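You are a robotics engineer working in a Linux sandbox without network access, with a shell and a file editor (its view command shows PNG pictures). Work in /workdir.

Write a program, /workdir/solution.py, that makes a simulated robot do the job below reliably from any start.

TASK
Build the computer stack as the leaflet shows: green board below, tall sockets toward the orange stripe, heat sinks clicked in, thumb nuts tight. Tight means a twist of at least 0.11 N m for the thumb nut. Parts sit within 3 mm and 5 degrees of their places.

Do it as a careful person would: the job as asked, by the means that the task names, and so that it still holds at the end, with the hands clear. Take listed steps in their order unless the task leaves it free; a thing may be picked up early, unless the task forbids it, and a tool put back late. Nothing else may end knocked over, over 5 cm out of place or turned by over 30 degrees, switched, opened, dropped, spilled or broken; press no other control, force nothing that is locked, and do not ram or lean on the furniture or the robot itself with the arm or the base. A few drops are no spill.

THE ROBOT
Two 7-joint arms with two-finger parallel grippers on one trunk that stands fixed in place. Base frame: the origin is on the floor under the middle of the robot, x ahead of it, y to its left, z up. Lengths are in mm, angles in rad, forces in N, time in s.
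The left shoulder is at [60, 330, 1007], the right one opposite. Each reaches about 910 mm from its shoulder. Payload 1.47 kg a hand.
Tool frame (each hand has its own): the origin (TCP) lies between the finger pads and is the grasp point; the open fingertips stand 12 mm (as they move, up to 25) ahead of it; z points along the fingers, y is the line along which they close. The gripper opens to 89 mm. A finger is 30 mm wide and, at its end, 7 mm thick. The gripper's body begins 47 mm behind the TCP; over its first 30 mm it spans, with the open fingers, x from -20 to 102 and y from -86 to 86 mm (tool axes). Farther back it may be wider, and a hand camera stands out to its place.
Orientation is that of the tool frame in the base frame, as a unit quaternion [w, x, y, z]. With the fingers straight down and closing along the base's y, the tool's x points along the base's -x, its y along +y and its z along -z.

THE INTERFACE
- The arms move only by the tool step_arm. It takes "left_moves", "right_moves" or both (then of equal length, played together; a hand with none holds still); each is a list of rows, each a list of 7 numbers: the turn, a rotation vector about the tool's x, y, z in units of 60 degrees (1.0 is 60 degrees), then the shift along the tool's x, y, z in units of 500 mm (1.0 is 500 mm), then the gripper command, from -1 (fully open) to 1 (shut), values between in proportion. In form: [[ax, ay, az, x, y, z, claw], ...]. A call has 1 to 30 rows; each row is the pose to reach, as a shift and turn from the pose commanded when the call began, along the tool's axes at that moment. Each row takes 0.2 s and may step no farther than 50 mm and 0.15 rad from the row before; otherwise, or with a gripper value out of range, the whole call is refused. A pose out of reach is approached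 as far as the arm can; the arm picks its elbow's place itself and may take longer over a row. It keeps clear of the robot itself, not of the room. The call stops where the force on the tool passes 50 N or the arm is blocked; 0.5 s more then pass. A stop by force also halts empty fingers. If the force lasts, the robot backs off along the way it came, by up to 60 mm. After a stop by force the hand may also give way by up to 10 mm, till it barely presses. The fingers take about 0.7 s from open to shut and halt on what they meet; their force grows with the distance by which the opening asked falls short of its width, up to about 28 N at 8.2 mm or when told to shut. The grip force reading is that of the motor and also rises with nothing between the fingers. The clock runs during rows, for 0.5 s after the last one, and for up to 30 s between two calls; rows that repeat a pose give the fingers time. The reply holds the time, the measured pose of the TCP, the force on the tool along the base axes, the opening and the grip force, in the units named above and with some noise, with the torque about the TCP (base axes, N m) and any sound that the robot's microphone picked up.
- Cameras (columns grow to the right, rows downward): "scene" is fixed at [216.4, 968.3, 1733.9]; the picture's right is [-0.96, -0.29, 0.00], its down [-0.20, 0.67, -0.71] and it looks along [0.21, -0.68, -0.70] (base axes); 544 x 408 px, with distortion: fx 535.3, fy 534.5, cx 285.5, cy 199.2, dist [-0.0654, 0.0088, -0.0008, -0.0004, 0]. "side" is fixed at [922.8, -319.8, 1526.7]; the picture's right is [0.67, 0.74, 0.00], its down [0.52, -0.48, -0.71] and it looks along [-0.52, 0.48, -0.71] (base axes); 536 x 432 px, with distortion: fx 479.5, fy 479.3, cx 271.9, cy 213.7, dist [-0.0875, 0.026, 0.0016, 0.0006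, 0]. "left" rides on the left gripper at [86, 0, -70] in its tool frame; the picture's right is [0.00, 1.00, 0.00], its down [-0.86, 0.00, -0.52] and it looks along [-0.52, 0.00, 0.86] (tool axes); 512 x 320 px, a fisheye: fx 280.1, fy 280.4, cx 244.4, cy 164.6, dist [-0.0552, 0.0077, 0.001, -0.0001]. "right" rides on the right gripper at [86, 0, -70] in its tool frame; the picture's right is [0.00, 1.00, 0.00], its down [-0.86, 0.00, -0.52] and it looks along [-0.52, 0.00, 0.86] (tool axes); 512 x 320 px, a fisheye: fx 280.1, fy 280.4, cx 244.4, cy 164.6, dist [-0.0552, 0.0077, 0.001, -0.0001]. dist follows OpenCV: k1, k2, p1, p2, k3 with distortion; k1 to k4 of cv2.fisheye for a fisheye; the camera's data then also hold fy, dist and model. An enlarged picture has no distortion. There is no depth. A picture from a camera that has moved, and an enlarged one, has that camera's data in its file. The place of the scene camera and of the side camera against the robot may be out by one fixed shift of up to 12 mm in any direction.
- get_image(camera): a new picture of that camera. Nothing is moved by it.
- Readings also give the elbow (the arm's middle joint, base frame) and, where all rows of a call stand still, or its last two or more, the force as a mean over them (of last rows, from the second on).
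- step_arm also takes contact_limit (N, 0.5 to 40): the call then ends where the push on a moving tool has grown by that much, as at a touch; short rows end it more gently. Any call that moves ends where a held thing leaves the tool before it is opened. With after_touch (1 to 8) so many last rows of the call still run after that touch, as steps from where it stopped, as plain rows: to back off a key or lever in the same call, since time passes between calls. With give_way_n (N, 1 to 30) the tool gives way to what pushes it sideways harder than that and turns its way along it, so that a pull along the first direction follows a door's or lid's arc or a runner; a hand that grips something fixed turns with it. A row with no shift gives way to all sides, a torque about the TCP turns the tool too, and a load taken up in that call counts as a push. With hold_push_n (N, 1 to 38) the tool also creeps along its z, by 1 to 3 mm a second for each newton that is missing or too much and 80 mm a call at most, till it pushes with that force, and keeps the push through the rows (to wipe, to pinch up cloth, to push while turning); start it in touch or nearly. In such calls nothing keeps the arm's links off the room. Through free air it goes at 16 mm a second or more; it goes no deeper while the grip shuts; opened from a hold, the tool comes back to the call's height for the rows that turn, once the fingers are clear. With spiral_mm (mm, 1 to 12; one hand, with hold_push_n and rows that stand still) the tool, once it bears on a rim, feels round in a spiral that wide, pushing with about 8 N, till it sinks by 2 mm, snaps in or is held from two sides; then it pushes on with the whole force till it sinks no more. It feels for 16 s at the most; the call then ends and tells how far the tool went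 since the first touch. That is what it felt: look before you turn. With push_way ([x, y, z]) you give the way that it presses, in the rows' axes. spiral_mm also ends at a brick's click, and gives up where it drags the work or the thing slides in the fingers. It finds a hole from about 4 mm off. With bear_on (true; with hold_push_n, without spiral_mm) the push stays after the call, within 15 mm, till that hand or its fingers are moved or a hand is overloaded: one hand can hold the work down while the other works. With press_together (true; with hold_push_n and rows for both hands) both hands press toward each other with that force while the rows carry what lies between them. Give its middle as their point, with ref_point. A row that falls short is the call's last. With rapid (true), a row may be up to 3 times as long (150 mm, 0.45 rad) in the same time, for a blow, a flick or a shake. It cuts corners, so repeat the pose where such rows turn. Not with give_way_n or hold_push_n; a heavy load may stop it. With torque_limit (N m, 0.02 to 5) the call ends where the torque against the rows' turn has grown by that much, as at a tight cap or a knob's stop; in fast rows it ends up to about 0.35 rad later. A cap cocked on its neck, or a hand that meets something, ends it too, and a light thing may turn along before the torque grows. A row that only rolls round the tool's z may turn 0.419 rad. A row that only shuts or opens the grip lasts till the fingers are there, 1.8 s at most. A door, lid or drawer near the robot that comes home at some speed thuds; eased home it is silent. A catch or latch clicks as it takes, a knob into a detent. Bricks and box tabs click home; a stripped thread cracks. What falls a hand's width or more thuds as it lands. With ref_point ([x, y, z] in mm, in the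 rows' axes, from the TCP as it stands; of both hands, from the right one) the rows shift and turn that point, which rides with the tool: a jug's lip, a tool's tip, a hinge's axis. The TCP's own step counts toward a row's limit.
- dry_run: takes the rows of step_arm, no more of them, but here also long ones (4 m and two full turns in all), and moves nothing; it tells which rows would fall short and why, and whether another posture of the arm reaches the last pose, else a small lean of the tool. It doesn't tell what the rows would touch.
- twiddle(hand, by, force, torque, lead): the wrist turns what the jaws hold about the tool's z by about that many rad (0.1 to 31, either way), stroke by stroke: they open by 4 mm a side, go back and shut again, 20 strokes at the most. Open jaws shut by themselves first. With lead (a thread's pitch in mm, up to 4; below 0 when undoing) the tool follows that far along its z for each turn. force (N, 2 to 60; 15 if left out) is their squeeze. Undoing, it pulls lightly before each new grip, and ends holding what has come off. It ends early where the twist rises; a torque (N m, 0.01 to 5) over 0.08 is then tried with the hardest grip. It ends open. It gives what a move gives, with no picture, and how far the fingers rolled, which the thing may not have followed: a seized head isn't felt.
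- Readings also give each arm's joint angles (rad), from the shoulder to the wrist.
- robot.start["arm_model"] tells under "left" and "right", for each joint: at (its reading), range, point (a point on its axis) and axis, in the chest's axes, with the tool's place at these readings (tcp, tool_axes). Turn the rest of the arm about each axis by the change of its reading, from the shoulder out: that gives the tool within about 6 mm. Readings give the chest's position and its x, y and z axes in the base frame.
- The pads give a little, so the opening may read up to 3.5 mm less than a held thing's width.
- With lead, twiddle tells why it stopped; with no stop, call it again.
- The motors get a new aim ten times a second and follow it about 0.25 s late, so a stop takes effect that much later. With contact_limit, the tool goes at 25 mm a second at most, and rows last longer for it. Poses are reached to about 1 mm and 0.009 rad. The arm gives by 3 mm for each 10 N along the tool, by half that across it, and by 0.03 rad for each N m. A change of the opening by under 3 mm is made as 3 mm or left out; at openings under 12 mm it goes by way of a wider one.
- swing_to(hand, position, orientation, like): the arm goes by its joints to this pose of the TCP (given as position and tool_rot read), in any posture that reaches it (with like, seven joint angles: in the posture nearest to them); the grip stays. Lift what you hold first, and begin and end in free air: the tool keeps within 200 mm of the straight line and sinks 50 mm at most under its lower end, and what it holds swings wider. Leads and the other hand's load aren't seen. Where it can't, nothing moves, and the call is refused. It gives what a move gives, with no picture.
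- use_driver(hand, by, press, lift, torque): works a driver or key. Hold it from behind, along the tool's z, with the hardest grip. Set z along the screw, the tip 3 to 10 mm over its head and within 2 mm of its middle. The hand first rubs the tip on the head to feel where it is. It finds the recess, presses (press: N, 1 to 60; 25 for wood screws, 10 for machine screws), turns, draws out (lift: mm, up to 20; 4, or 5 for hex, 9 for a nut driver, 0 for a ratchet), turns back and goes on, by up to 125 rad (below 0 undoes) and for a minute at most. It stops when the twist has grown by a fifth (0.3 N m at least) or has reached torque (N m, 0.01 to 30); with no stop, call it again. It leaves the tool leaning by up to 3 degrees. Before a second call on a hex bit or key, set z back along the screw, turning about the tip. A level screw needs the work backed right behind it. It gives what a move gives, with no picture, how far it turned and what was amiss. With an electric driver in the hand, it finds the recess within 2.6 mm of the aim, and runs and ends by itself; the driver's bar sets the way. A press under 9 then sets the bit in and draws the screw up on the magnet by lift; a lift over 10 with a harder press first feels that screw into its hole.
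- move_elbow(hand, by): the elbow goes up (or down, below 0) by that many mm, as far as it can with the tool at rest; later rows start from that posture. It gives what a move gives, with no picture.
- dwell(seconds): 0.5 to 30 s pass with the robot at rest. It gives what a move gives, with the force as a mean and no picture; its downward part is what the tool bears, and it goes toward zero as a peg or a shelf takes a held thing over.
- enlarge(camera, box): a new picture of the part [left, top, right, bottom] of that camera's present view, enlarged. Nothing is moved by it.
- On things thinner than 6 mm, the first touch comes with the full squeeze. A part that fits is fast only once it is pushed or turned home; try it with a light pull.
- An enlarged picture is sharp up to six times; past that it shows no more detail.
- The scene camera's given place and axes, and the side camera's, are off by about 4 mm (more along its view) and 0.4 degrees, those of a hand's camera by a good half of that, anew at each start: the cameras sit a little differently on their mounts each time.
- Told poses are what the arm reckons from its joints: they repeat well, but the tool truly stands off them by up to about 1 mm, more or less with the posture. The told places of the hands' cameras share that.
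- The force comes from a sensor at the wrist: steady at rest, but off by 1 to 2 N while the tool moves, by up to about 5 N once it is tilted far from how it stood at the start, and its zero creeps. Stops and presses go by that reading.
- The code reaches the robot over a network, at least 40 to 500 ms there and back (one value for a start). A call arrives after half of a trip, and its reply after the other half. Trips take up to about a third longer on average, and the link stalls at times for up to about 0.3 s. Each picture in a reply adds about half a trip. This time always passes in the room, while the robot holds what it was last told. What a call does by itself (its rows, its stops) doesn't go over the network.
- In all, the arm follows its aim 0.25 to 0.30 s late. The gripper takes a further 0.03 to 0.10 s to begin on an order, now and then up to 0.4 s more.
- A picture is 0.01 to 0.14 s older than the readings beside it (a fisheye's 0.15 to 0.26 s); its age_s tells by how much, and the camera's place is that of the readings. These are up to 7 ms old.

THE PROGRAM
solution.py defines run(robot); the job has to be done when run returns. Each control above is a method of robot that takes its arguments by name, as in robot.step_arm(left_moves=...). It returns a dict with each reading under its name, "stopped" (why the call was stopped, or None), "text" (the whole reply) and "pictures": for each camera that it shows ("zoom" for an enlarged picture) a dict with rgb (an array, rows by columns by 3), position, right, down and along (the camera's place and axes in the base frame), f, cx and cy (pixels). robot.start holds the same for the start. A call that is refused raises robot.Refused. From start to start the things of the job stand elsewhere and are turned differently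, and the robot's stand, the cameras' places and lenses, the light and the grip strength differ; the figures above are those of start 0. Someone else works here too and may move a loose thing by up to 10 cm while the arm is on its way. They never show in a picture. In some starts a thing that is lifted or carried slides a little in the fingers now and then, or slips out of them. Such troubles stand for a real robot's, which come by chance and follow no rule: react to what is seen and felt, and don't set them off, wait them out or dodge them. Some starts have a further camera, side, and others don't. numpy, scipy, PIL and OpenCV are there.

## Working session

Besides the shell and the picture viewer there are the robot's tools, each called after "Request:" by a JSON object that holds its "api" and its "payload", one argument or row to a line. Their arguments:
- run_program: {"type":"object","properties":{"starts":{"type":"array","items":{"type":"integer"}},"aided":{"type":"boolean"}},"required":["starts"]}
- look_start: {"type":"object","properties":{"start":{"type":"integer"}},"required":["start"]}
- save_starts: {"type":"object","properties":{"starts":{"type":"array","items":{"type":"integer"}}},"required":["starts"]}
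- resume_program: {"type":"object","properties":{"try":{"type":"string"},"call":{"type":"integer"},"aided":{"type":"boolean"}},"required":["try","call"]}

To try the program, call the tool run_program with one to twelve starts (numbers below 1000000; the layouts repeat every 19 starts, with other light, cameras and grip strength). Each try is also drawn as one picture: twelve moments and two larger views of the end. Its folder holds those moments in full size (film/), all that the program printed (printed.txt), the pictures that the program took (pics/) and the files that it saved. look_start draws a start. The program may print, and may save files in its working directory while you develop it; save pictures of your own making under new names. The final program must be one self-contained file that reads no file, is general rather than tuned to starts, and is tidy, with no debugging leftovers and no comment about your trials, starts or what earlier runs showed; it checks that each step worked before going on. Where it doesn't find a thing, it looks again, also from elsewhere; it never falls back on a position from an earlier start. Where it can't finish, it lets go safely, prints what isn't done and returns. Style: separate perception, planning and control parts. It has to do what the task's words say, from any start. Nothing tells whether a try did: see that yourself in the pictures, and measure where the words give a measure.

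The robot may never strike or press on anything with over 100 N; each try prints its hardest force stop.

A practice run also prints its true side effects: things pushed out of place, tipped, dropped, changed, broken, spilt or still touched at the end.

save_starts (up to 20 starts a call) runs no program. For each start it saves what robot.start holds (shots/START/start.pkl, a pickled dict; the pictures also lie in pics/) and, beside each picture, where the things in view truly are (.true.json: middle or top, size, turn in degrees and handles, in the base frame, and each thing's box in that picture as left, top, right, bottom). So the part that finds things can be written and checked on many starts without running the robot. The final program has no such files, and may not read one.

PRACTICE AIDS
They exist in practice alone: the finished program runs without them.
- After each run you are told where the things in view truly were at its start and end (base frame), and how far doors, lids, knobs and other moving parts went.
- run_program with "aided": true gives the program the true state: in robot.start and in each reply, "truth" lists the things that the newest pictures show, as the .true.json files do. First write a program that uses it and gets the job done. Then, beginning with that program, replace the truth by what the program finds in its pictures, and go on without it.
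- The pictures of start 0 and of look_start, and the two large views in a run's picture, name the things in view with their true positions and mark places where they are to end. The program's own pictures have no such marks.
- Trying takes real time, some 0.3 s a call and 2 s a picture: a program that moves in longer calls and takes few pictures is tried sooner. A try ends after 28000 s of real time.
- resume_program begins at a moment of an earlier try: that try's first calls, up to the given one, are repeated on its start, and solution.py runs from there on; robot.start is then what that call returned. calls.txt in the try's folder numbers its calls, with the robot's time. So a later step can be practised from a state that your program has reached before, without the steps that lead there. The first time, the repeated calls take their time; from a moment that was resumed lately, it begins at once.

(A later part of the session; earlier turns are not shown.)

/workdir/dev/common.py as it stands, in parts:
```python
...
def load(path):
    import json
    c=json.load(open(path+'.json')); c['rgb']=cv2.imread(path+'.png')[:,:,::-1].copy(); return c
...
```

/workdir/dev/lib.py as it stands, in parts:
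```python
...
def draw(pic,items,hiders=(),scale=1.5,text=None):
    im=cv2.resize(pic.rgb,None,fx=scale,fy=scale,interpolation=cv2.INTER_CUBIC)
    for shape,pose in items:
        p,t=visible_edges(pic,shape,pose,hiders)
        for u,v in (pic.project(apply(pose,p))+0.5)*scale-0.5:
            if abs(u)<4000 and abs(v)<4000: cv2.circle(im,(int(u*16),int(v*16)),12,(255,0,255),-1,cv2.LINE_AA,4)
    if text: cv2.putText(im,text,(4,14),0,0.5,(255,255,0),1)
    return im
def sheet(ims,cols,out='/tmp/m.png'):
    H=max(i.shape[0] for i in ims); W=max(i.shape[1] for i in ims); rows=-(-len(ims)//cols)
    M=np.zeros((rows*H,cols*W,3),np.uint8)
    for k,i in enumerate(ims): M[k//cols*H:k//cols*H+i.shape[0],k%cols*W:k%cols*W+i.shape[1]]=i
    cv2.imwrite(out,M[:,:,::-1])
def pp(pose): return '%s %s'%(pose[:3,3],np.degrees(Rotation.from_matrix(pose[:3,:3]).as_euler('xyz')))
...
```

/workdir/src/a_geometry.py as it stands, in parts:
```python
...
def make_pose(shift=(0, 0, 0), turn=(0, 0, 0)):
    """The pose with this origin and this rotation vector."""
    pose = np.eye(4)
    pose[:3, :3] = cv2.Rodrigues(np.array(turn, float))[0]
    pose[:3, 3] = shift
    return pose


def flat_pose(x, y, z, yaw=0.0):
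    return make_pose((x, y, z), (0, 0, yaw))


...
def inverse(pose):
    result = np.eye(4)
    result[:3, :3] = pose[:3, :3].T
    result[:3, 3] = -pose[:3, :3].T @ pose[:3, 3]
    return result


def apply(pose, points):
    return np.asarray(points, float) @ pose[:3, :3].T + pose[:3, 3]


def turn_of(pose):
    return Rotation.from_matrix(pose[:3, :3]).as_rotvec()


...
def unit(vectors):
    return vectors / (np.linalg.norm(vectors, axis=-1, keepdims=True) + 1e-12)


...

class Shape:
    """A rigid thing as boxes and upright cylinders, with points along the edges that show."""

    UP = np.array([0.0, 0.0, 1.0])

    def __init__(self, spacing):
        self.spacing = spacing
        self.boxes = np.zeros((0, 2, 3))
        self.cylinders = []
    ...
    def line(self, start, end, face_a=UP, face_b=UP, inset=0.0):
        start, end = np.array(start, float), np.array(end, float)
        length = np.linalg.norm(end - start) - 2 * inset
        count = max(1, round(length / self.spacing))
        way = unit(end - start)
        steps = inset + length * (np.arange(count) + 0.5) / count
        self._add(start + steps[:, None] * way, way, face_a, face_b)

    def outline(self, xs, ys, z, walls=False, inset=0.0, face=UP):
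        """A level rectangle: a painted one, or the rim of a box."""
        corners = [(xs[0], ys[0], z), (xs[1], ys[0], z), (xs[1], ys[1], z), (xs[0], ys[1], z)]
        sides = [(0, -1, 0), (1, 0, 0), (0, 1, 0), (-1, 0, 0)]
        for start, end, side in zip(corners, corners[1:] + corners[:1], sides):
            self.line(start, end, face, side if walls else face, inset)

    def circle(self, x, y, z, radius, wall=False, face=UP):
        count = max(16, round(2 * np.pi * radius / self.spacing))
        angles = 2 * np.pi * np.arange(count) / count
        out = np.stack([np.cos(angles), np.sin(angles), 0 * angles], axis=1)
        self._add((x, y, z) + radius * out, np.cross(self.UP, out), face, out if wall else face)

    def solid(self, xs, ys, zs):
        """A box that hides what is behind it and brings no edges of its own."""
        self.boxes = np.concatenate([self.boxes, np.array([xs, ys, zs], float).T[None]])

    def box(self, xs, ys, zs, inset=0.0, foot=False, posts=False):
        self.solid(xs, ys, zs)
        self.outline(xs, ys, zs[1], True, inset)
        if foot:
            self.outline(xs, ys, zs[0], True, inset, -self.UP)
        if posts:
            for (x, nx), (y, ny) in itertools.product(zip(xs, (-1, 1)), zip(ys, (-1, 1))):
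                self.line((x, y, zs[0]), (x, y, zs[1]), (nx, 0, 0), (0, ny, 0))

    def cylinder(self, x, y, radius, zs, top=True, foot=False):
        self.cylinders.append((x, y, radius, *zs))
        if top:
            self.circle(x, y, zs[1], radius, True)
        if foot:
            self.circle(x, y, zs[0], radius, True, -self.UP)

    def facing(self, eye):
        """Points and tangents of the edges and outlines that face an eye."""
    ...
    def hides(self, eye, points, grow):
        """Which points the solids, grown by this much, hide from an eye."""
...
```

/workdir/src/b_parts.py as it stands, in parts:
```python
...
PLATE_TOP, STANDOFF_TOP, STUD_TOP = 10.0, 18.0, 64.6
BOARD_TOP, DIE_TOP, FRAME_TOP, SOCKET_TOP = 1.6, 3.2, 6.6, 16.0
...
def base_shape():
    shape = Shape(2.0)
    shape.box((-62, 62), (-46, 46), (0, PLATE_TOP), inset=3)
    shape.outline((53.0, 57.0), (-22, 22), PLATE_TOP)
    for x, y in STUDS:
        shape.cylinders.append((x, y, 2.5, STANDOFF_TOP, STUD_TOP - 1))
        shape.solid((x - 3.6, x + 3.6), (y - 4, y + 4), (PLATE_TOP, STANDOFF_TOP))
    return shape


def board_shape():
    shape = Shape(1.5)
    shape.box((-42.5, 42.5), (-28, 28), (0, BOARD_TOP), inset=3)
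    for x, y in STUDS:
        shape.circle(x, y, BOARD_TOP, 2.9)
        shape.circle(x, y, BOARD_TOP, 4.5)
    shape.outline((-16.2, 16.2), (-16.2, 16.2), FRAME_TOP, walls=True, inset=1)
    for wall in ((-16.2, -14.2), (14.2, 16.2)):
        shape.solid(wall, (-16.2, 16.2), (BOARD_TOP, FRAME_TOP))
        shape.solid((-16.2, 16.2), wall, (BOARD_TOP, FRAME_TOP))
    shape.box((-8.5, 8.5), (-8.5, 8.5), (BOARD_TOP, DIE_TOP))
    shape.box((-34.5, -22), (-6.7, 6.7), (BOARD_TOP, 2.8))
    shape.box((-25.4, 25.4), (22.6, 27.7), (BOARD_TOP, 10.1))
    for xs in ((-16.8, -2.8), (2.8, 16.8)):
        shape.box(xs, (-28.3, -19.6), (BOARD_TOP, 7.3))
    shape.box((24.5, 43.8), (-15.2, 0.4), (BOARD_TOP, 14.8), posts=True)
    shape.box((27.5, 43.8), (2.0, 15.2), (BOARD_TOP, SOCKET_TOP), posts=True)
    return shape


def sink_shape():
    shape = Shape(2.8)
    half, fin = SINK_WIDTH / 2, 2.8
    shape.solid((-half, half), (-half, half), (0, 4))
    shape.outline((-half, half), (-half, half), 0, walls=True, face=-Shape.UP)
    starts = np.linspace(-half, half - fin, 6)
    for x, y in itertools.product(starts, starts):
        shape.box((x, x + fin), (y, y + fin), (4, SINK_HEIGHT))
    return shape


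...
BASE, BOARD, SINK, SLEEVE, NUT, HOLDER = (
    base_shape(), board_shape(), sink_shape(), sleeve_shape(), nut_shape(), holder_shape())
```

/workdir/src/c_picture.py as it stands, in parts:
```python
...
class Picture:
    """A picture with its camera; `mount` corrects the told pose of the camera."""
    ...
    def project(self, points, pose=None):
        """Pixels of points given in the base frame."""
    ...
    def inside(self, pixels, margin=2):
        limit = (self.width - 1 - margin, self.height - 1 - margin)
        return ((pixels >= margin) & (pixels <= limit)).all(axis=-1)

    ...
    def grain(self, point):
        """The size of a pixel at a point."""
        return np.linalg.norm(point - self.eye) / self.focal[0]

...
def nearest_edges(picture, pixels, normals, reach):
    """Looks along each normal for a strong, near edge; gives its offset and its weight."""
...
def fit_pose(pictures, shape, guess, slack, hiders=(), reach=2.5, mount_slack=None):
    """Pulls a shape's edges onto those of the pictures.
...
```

View /tmp/m.png

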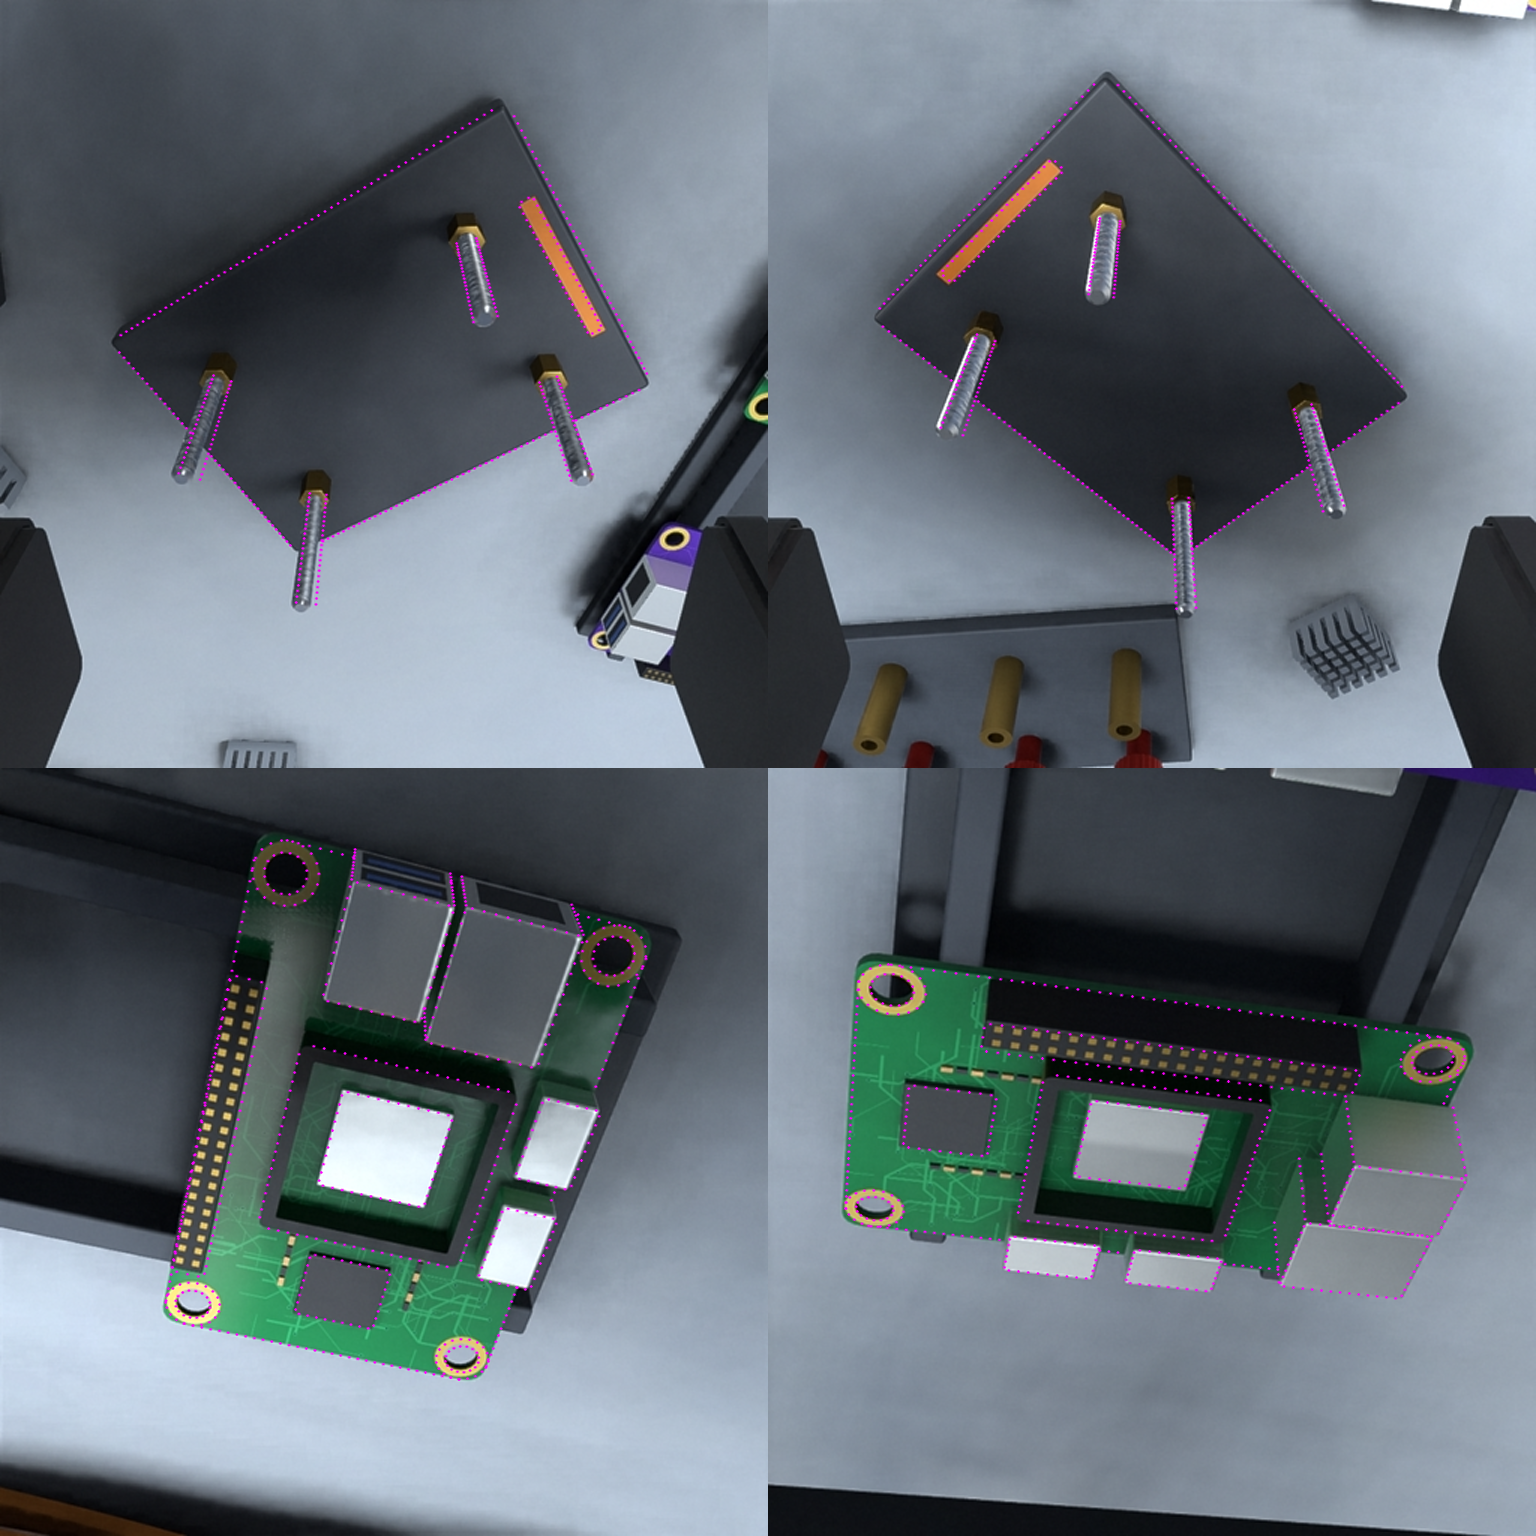

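```bash
cd /workdir; python3 - <<'EOF'
s=open('src/a_geometry.py').read()
a=s.index('    def outline(self'); b=s.index('    def circle(self')
s=s[:a]+'''    def outline(self, corners, z, walls=False, inset=0.0, face=UP):
        """A level polygon, anticlockwise: a painted one, or the rim of a prism."""
        for start, end in zip(corners, np.roll(corners, -1, axis=0)):
            side = np.cross(unit(np.append(end - start, 0)), self.UP)
            self.line((*start, z), (*end, z), face, side if walls else face, inset)

    def posts(self, corners, zs):
        """The upright edges of a prism."""
        sides = unit(np.roll(corners, -1, axis=0) - corners)[:, ::-1] * (1, -1)
        for corner, before, after in zip(corners, np.roll(sides, 1, axis=0), sides):
            self.line((*corner, zs[0]), (*corner, zs[1]), (*before, 0), (*after, 0))

'''+s[b:]
a=s.index('    def box(self'); b=s.index('    def cylinder(self')
s=s[:a]+'''    def box(self, xs, ys, zs, inset=0.0, foot=False, posts=False):
        corners = rectangle(xs, ys)
        self.solid(xs, ys, zs)
        self.outline(corners, zs[1], True, inset)
        if foot:
            self.outline(corners, zs[0], True, inset, -self.UP)
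        if posts:
            self.posts(corners, zs)

'''+s[b:]
s=s.replace('''class Shape:''','''def rectangle(xs, ys):
    return np.array([(xs[0], ys[0]), (xs[1], ys[0]), (xs[1], ys[1]), (xs[0], ys[1])], float)


def ring(radius, count, phase=0.0):
    angles = phase + 2 * np.pi * np.arange(count) / count
    return radius * np.stack([np.cos(angles), np.sin(angles)], axis=1)


class Shape:''')
s=s.replace('''        angles = 2 * np.pi * np.arange(count) / count
        out = np.stack([np.cos(angles), np.sin(angles), 0 * angles], axis=1)
''','''        out = np.pad(ring(1.0, count), ((0, 0), (0, 1)))
''')
open('src/a_geometry.py','w').write(s)
s=open('src/b_parts.py').read()
s=s.replace('shape.outline((53.0, 57.0), (-22, 22), PLATE_TOP)','shape.outline(rectangle((53.0, 57.0), (-22, 22)), PLATE_TOP)')
s=s.replace('shape.outline((-16.2, 16.2), (-16.2, 16.2), FRAME_TOP','shape.outline(rectangle((-16.2, 16.2), (-16.2, 16.2)), FRAME_TOP')
s=s.replace('shape.outline((-half, half), (-half, half), 0','shape.outline(rectangle((-half, half), (-half, half)), 0')
open('src/b_parts.py','w').write(s)
EOF
cat > dev/dims.py <<'EOF'
from lib import *
def fit_dims(fn,par,fixed,pics,poses,slack=(3,3,3,.02,.02,.05),spans=(2,1.5,1.2,1,.8,.6,.5,.4,.4,.4),prior=1.5):
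    par=dict(par); names=[k for k in par if k not in fixed]; p0=dict(par)
    poses=[p.copy() for p in poses]; g=[p.copy() for p in poses]
    for span in spans:
        n=len(names); N=n+6*len(pics); A=np.zeros((N,N)); b=np.zeros(N); hit=[]
        for i,k in enumerate(names): A[i,i]=prior**-2; b[i]=(p0[k]-par[k])/prior**2
        sh=fn(**par); alts=[fn(**{**par,k:par[k]+1e-5}) for k in names]
        for j,(pic,pose) in enumerate(zip(pics,poses)):
            eye=apply(inverse(pose),pic.eye); P,T=sh.facing(eye)
            px=pic.project(apply(pose,P)); w=pic.project(apply(pose,P+.1*T))-px; gr=pic.grain(pose[:3,3])
            keep=~sh.hides(eye,P+.5*unit(eye-P),-.1)&pic.inside(px,4)&(np.linalg.norm(w,axis=1)*gr>.02)
            P,px,nr=P[keep],px[keep],unit(w[keep])[:,::-1]*(-1,1)
            win=max(span/gr,2); e,s=nearest_edges(pic,px,nr,win)
            J=np.zeros((len(P),N))
            for i,al in enumerate(alts):
                Q=al.facing(eye)[0]
                if len(Q)==len(keep): J[:,i]=((pic.project(apply(pose,Q[keep]))-px)*nr).sum(1)/1e-5
            for i in range(6):
                d=np.zeros(6); d[i]=1e-5
                J[:,n+6*j+i]=((pic.project(apply(pose@make_pose(d[:3],d[3:]),P))-px)*nr).sum(1)/1e-5
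            dv=inverse(g[j])@pose; dv=np.r_[dv[:3,3],turn_of(dv)]
            for i in range(6): A[n+6*j+i,n+6*j+i]+=slack[i]**-2; b[n+6*j+i]-=dv[i]/slack[i]**2
            W=s/(1+(2.5*e/win)**2)/(win*.75)**2
            A+=J.T@(J*W[:,None]); b+=J.T@(e*W); hit.append(((s>.3)&(abs(e)<max(1,.35/gr))).mean())
        x=np.linalg.solve(A,b)
        for i,k in enumerate(names): par[k]+=x[i]
        for j in range(len(pics)): d=x[n+6*j:n+6*j+6]; poses[j]=poses[j]@make_pose(d[:3],d[3:])
    sd=np.sqrt(np.diag(np.linalg.inv(A)))
    print('  '.join('%s=%.2f(%.2f)'%(k,par[k],sd[i]) for i,k in enumerate(names))); print(np.array(hit))
    return par,poses
V=pickle.load(open('../runs/006_start0/views.pkl','rb'))
def pics(n,m=np.eye(4)): return [Picture(p,m) for k,p,r in V if k==n]
def board(hx=38,hy=23.5,ri=2.9,ro=4.5,bx=42.5,by=28,top=1.6,fr=16.2,fi=14.2,fz=6.6,d=8.5,dz=3.2,c0=-34.5,c1=-22,cy=6.7,cz=2.8,hl=25.4,h0=22.6,h1=27.7,hz=10.1,m0=2.8,m1=16.8,my0=-28.3,my1=-19.6,mz=7.3,e0=24.5,e1=43.8,ey0=-15.2,ey1=.4,ez=14.8,u0=27.5,u1=43.8,uy0=2,uy1=15.2,uz=16):
    s=Shape(1.0); s.box((-bx,bx),(-by,by),(0,top),inset=3,foot=True)
    for x,y in itertools.product((-hx,hx),(-hy,hy)): s.circle(x,y,top,ri); s.circle(x,y,top,ro)
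    s.outline(rectangle((-fr,fr),(-fr,fr)),fz,True,1); s.outline(rectangle((-fi,fi),(-fi,fi)),fz,False,1)
    for w in ((-fr,-fi),(fi,fr)): s.solid(w,(-fr,fr),(top,fz)); s.solid((-fr,fr),w,(top,fz))
    s.box((-d,d),(-d,d),(top,dz)); s.box((c0,c1),(-cy,cy),(top,cz)); s.box((-hl,hl),(h0,h1),(top,hz))
    for xs in ((-m1,-m0),(m0,m1)): s.box(xs,(my0,my1),(top,mz),posts=True)
    s.box((e0,e1),(ey0,ey1),(top,ez),posts=True); s.box((u0,u1),(uy0,uy1),(top,uz),posts=True)
    return s
def base(px=62,py=46,pz=6,s0=53,s1=57,sy=22,hx=38,hy=23.5,hr=4.6,hz=14,sr=2.5,st=64.6,tr=1.5,p0=0):
    s=Shape(1.0); s.box((-px,px),(-py,py),(p0,pz),inset=3,foot=True); s.outline(rectangle((s0,s1),(-sy,sy)),pz)
    for x,y in itertools.product((-hx,hx),(-hy,hy)):
        c=ring(hr,6,np.pi/2)+(x,y); s.outline(c,hz,True); s.outline(c,pz,True,face=-Shape.UP); s.posts(c,(pz,hz))
        s.cylinders.append((x,y,sr,hz,st-1.5)); s.circle(x,y,st,tr); s.solid((x-3.4,x+3.4),(y-2.6,y+2.6),(pz,hz))
    return s
import inspect
def defaults(f): return {k:float(v.default) for k,v in inspect.signature(f).parameters.items()}
if __name__=='__main__':
    S=[3,3,3,.01,.01,.05]
    P=pics('board'); g=flat_pose(387,251,757,np.radians(-92))
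    par,poses=fit_dims(board,defaults(board),['top','hx'],P,[fit_pose([p],BOARD,g,S,reach=4).pose for p in P])
    for p in poses: print(pp(p))
    B=board(**par); f=fit_pose(P,B,g,S,reach=4,mount_slack=[3,3,3,.006,.006,.006]); print(pp(f.pose),f.score,pp(f.mount))
    M=f.mount; P=pics('base',M); g=flat_pose(432,106,740,np.radians(138))
    for pz,hz in((6,14),(8,16)):
        d=defaults(base); d.update(pz=pz,hz=hz)
        par,poses=fit_dims(base,d,['hx','p0'],P,[fit_pose([p],base(**d),g,S,reach=3).pose for p in P])
    for p in poses: print(pp(p))
    sheet([draw(P[i],[(base(**par),poses[i])],scale=1.6) for i in (0,5)],2)
EOF
cd dev; python3 dims.py
```

```text
hy=23.38(0.02)  ri=2.90(0.02)  ro=4.52(0.02)  bx=42.87(0.03)  by=28.26(0.02)  fr=16.12(0.02)  fi=13.87(0.02)  fz=6.82(0.03)  d=8.70(0.02)  dz=3.24(0.05)  c0=-35.03(0.05)  c1=-22.45(0.05)  cy=6.82(0.03)  cz=2.76(0.06)  hl=25.32(0.05)  h0=22.93(0.03)  h1=27.50(0.03)  hz=9.50(0.05)  m0=2.57(0.03)  m1=16.91(0.04)  my0=-28.25(0.04)  my1=-19.54(0.03)  mz=7.19(0.05)  e0=24.37(0.04)  e1=43.77(0.05)  ey0=-15.11(0.04)  ey1=0.48(0.03)  ez=14.43(0.05)  u0=27.30(0.04)  u1=43.71(0.05)  uy0=1.92(0.04)  uy1=15.11(0.04)  uz=15.40(0.05)
[0.95 0.93 0.96 0.92 0.92 0.97 0.95]
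[385.56 249.2  757.92] [  0.05  -0.01 -91.48]
[388.78 249.89 757.5 ] [ -0.13  -0.04 -91.45]
[388.13 253.   757.85] [ -0.03  -0.09 -91.4 ]
[384.85 252.74 758.  ] [ -0.08  -0.04 -91.51]
[385.13 251.98 758.92] [  0.01   0.23 -91.51]
[389.68 252.9  758.32] [ -0.05  -0.05 -91.39]
[387.8  248.06 758.04] [  0.03  -0.09 -91.43]
[386.72 251.12 756.4 ] [ -0.11  -0.   -92.02] 0.9269259351003221 [2.94 0.78 2.41] [ 0.01 -0.42  0.45]
px=60.86(0.05)  py=45.18(0.04)  pz=7.47(0.17)  s0=52.95(0.07)  s1=57.10(0.06)  sy=21.79(0.18)  hy=23.48(0.03)  hr=4.19(0.03)  hz=15.21(0.24)  sr=2.34(0.02)  st=61.85(0.22)  tr=1.45(0.04)
[0.67 0.45 0.72 0.72 0.87 0.51 0.86]
px=60.48(0.04)  py=44.94(0.04)  pz=8.92(0.17)  s0=52.86(0.06)  s1=57.03(0.06)  sy=21.75(0.16)  hy=23.47(0.02)  hr=4.25(0.03)  hz=15.54(0.25)  sr=2.31(0.02)  st=61.49(0.20)  tr=1.38(0.04)
[0.7  0.56 0.77 0.78 0.88 0.62 0.9 ]
[432.1  105.79 741.52] [ -0.02   0.06 138.13]
[432.54 104.13 744.16] [  0.45   0.1  138.05]
[432.14 106.51 741.4 ] [  0.01  -0.32 137.98]
[432.33 105.84 741.19] [  0.07  -0.24 138.  ]
[431.75 106.48 743.84] [  0.26  -0.16 138.16]
[433.33 106.67 742.66] [  0.14  -0.13 137.89]
[432.19 105.98 741.19] [ -0.03  -0.22 138.14]
```

View /tmp/m.png

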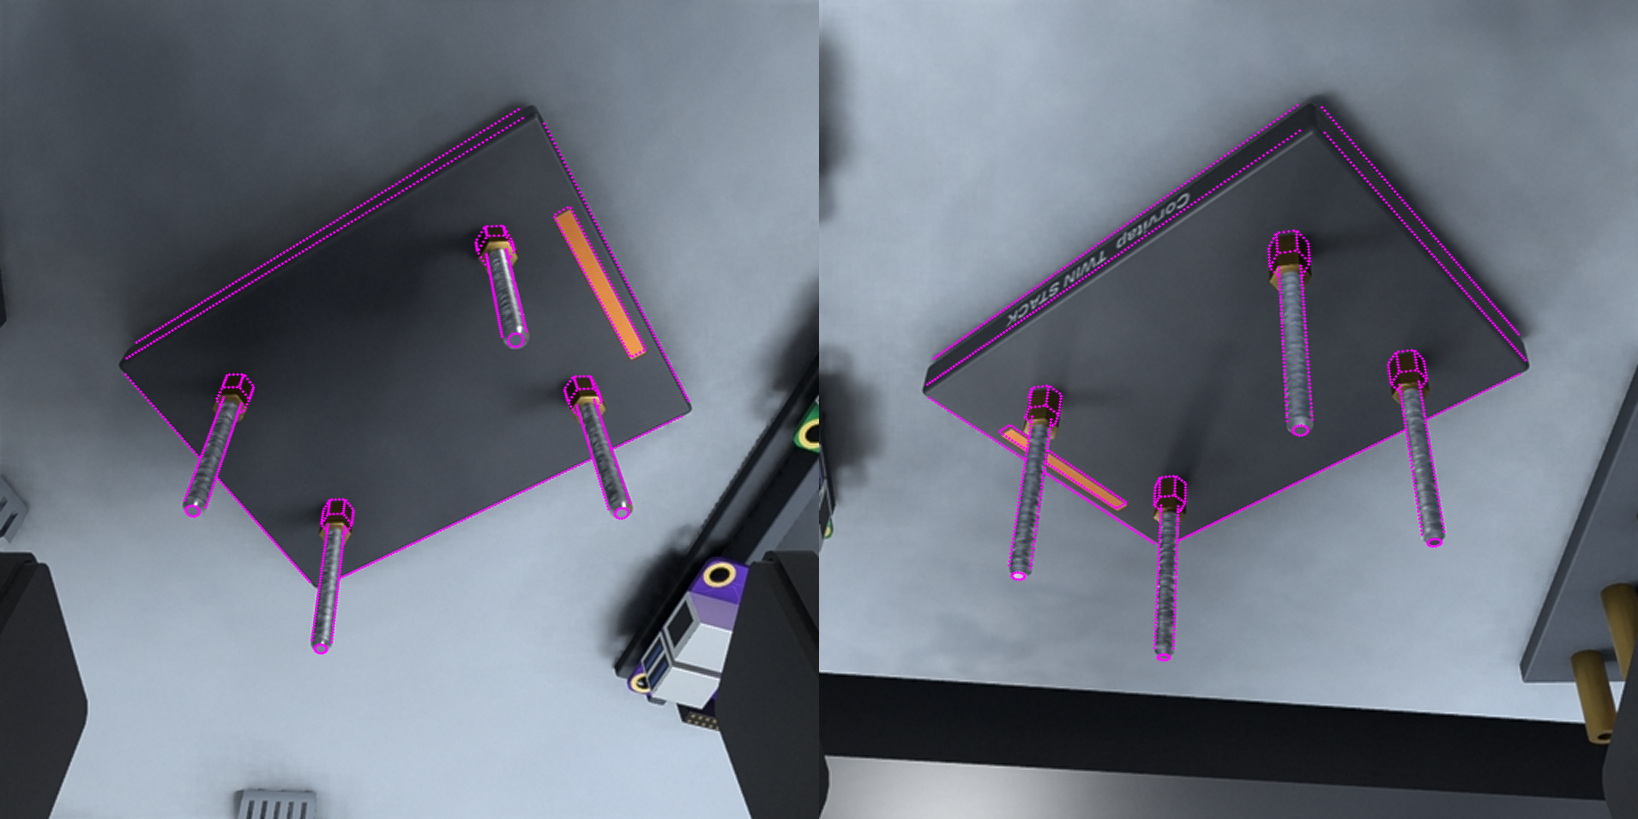

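```bash
cd /workdir/dev; cat > dims2.py <<'EOF'
from dims import *
S=[3,3,3,.01,.01,.05]
P=pics('board'); g=flat_pose(387,251,757,np.radians(-92))
d={k:v*39/38 for k,v in defaults(board).items()}; d['top']=1.6
par,poses=fit_dims(board,d,['top','hx'],P,[fit_pose([p],board(**d),g,S,reach=4).pose for p in P])
B=board(**par); f=fit_pose(P,B,g,S,reach=4,mount_slack=[3,3,3,.006,.006,.006]); print(pp(f.pose),f.score,pp(f.mount))
M=f.mount; P=pics('base',M); g=flat_pose(432.1,106.1,740,np.radians(138.05))
for p in pics('board',M): print('   ',pp(fit_pose([p],B,f.pose,S).pose))
d=defaults(base); d.update(pz=10,hz=18,hx=39,hy=24,s0=54,s1=58,sr=2.4,hr=4.4,st=64.6)
par,poses=fit_dims(base,d,['hx','p0'],P,[fit_pose([p],base(**d),g,[1,1,1,.003,.003,.005],reach=1.5).pose for p in P],spans=(1,1,.8,.6,.5,.4,.4,.4))
for p in poses: print(pp(p))
sheet([draw(P[i],[(base(**par),poses[i])],scale=1.6) for i in (0,5)],2)
pickle.dump(M,open('M0.pkl','wb'))
def sink(h=14,fin=2.8,z=16,z0=0):
    s=Shape(2.8); s.solid((-h,h),(-h,h),(0,4)); s.outline(rectangle((-h,h),(-h,h)),z0,True,face=-Shape.UP)
    st=np.linspace(-h,h-fin,6)
    for x,y in itertools.product(st,st): s.box((x,x+fin),(y,y+fin),(4,z))
    return s
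P=pics('sink',M); g=flat_pose(512,-11,740,np.radians(131))
par,poses=fit_dims(sink,defaults(sink),['z'],P,[fit_pose([p],SINK,g,[1,1,1,.003,.003,.02],reach=1.5).pose for p in P],slack=(3,3,.5,.003,.003,.05),spans=(1,.8,.6,.5,.4,.4,.4))
for p in poses: print(pp(p))
P=pics('pegs',M)
def sleeve(r=5.5,ri=2.7,z=30):
    s=Shape(.7); s.cylinder(0,0,r,(0,z),foot=True); s.circle(0,0,z,ri); return s
def nut(r=9.35,ri=2.7,z=24,rn=4.5,zn=12):
    s=Shape(.7); s.cylinder(0,0,rn,(0,zn),top=False,foot=True); s.cylinder(0,0,r,(zn,z),foot=True); s.circle(0,0,z,ri); return s
ims=[]
for fn,xy,sh in((sleeve,(434,-23),SLEEVE),(nut,(442,-69),NUT)):
    g=fit_pose(P,sh,flat_pose(*xy,748),[1,1,1,1e-4,1e-4,1e-4],reach=1.5).pose; print(pp(g))
    par,poses=fit_dims(fn,defaults(fn),[],P,[g]*4,slack=(1,1,.3,.003,.003,.001),spans=(1.5,1,.8,.6,.5,.4,.4,.4))
    for p in poses: print(pp(p))
    ims.append((fn(**par),poses))
sheet([draw(P[i],[(s,p[i]) for s,p in ims],scale=1.6) for i in (2,3)],2,'/tmp/m2.png')
EOF
python3 dims2.py
```

```text
hy=24.00(0.02)  ri=2.97(0.02)  ro=4.63(0.02)  bx=44.00(0.03)  by=29.01(0.02)  fr=16.54(0.02)  fi=14.24(0.02)  fz=6.96(0.03)  d=8.93(0.02)  dz=3.29(0.05)  c0=-35.95(0.05)  c1=-23.04(0.05)  cy=7.00(0.03)  cz=2.79(0.06)  hl=25.98(0.06)  h0=23.53(0.03)  h1=28.22(0.04)  hz=9.73(0.05)  m0=2.64(0.03)  m1=17.35(0.04)  my0=-28.99(0.04)  my1=-20.06(0.03)  mz=7.34(0.05)  e0=25.01(0.04)  e1=44.92(0.05)  ey0=-15.51(0.04)  ey1=0.49(0.03)  ez=14.77(0.05)  u0=28.01(0.04)  u1=44.87(0.05)  uy0=1.97(0.04)  uy1=15.51(0.04)  uz=15.77(0.05)
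[0.95 0.93 0.96 0.92 0.91 0.97 0.95]
[386.71 251.14 756.37] [ -0.05  -0.07 -92.05] 0.94009382894262 [ 3.04  0.83 -2.56] [ 0.01 -0.43  0.48]
    [386.7  251.3  756.43] [  0.06  -0.12 -92.11]
    [386.78 251.23 756.01] [ -0.02  -0.   -92.09]
    [386.7  251.13 756.4 ] [ -0.02   0.02 -92.03]
    [386.63 251.19 756.51] [ -0.17  -0.05 -92.14]
    [386.69 251.14 756.34] [ -0.32   0.18 -92.03]
    [386.91 251.16 756.6 ] [ -0.03  -0.12 -92.03]
    [386.71 251.16 756.31] [ -0.05  -0.11 -92.08]
px=61.62(0.04)  py=45.73(0.03)  pz=11.02(0.14)  s0=53.93(0.06)  s1=58.17(0.06)  sy=22.13(0.13)  hy=24.02(0.02)  hr=4.46(0.03)  hz=21.00(0.17)  sr=2.45(0.02)  st=63.81(0.19)  tr=1.46(0.04)
[0.72 0.78 0.76 0.77 0.91 0.83 0.91]
[432.08 105.87 739.82] [  0.34  -0.13 138.03]
[432.23 105.97 740.14] [  0.26  -0.07 138.02]
[432.7  106.49 740.26] [ -0.29   0.09 138.1 ]
[432.26 106.12 739.64] [ -0.19  -0.19 138.01]
[431.75 106.39 740.91] [  0.14  -0.24 138.11]
[431.53 106.5  739.63] [ -0.29  -0.03 137.9 ]
[432.2  105.74 740.36] [  0.08   0.01 138.08]
h=14.02(0.03)  fin=3.09(0.03)  z0=0.84(0.20)
[1.   1.   0.99 0.97]
[512.01 -10.78 739.37] [  0.01   0.03 130.18]
[511.67 -10.74 739.08] [ -0.03  -0.   130.13]
[512.02 -10.57 739.03] [ -0.    -0.01 130.14]
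[511.91 -10.52 739.25] [ -0.     0.   130.22]
[433.9  -23.56 747.04] [-0. -0. -0.]
r=5.55(0.02)  ri=2.68(0.04)  z=30.05(0.12)
[0.97 0.96 0.95 0.96]
[433.66 -23.27 747.14] [-0.02  0.09 -0.  ]
[433.93 -23.58 747.09] [0.01 0.01 0.  ]
[433.93 -23.3  746.97] [ 0.   -0.01 -0.  ]
[433.94 -23.64 746.96] [-0.04 -0.02  0.  ]
[441.26 -68.86 746.95] [-0.  0.  0.]
r=9.30(0.03)  ri=2.69(0.05)  z=24.09(0.14)  rn=4.86(0.07)  zn=14.10(0.16)
[0.97 0.94 0.99 0.95]
[441.1  -68.65 746.89] [0.01 0.02 0.  ]
[441.36 -68.94 746.91] [ 0.01 -0.03 -0.  ]
[441.3  -68.8  747.08] [0.01 0.04 0.  ]
[441.21 -69.03 746.93] [-0.02  0.02 -0.  ]
```

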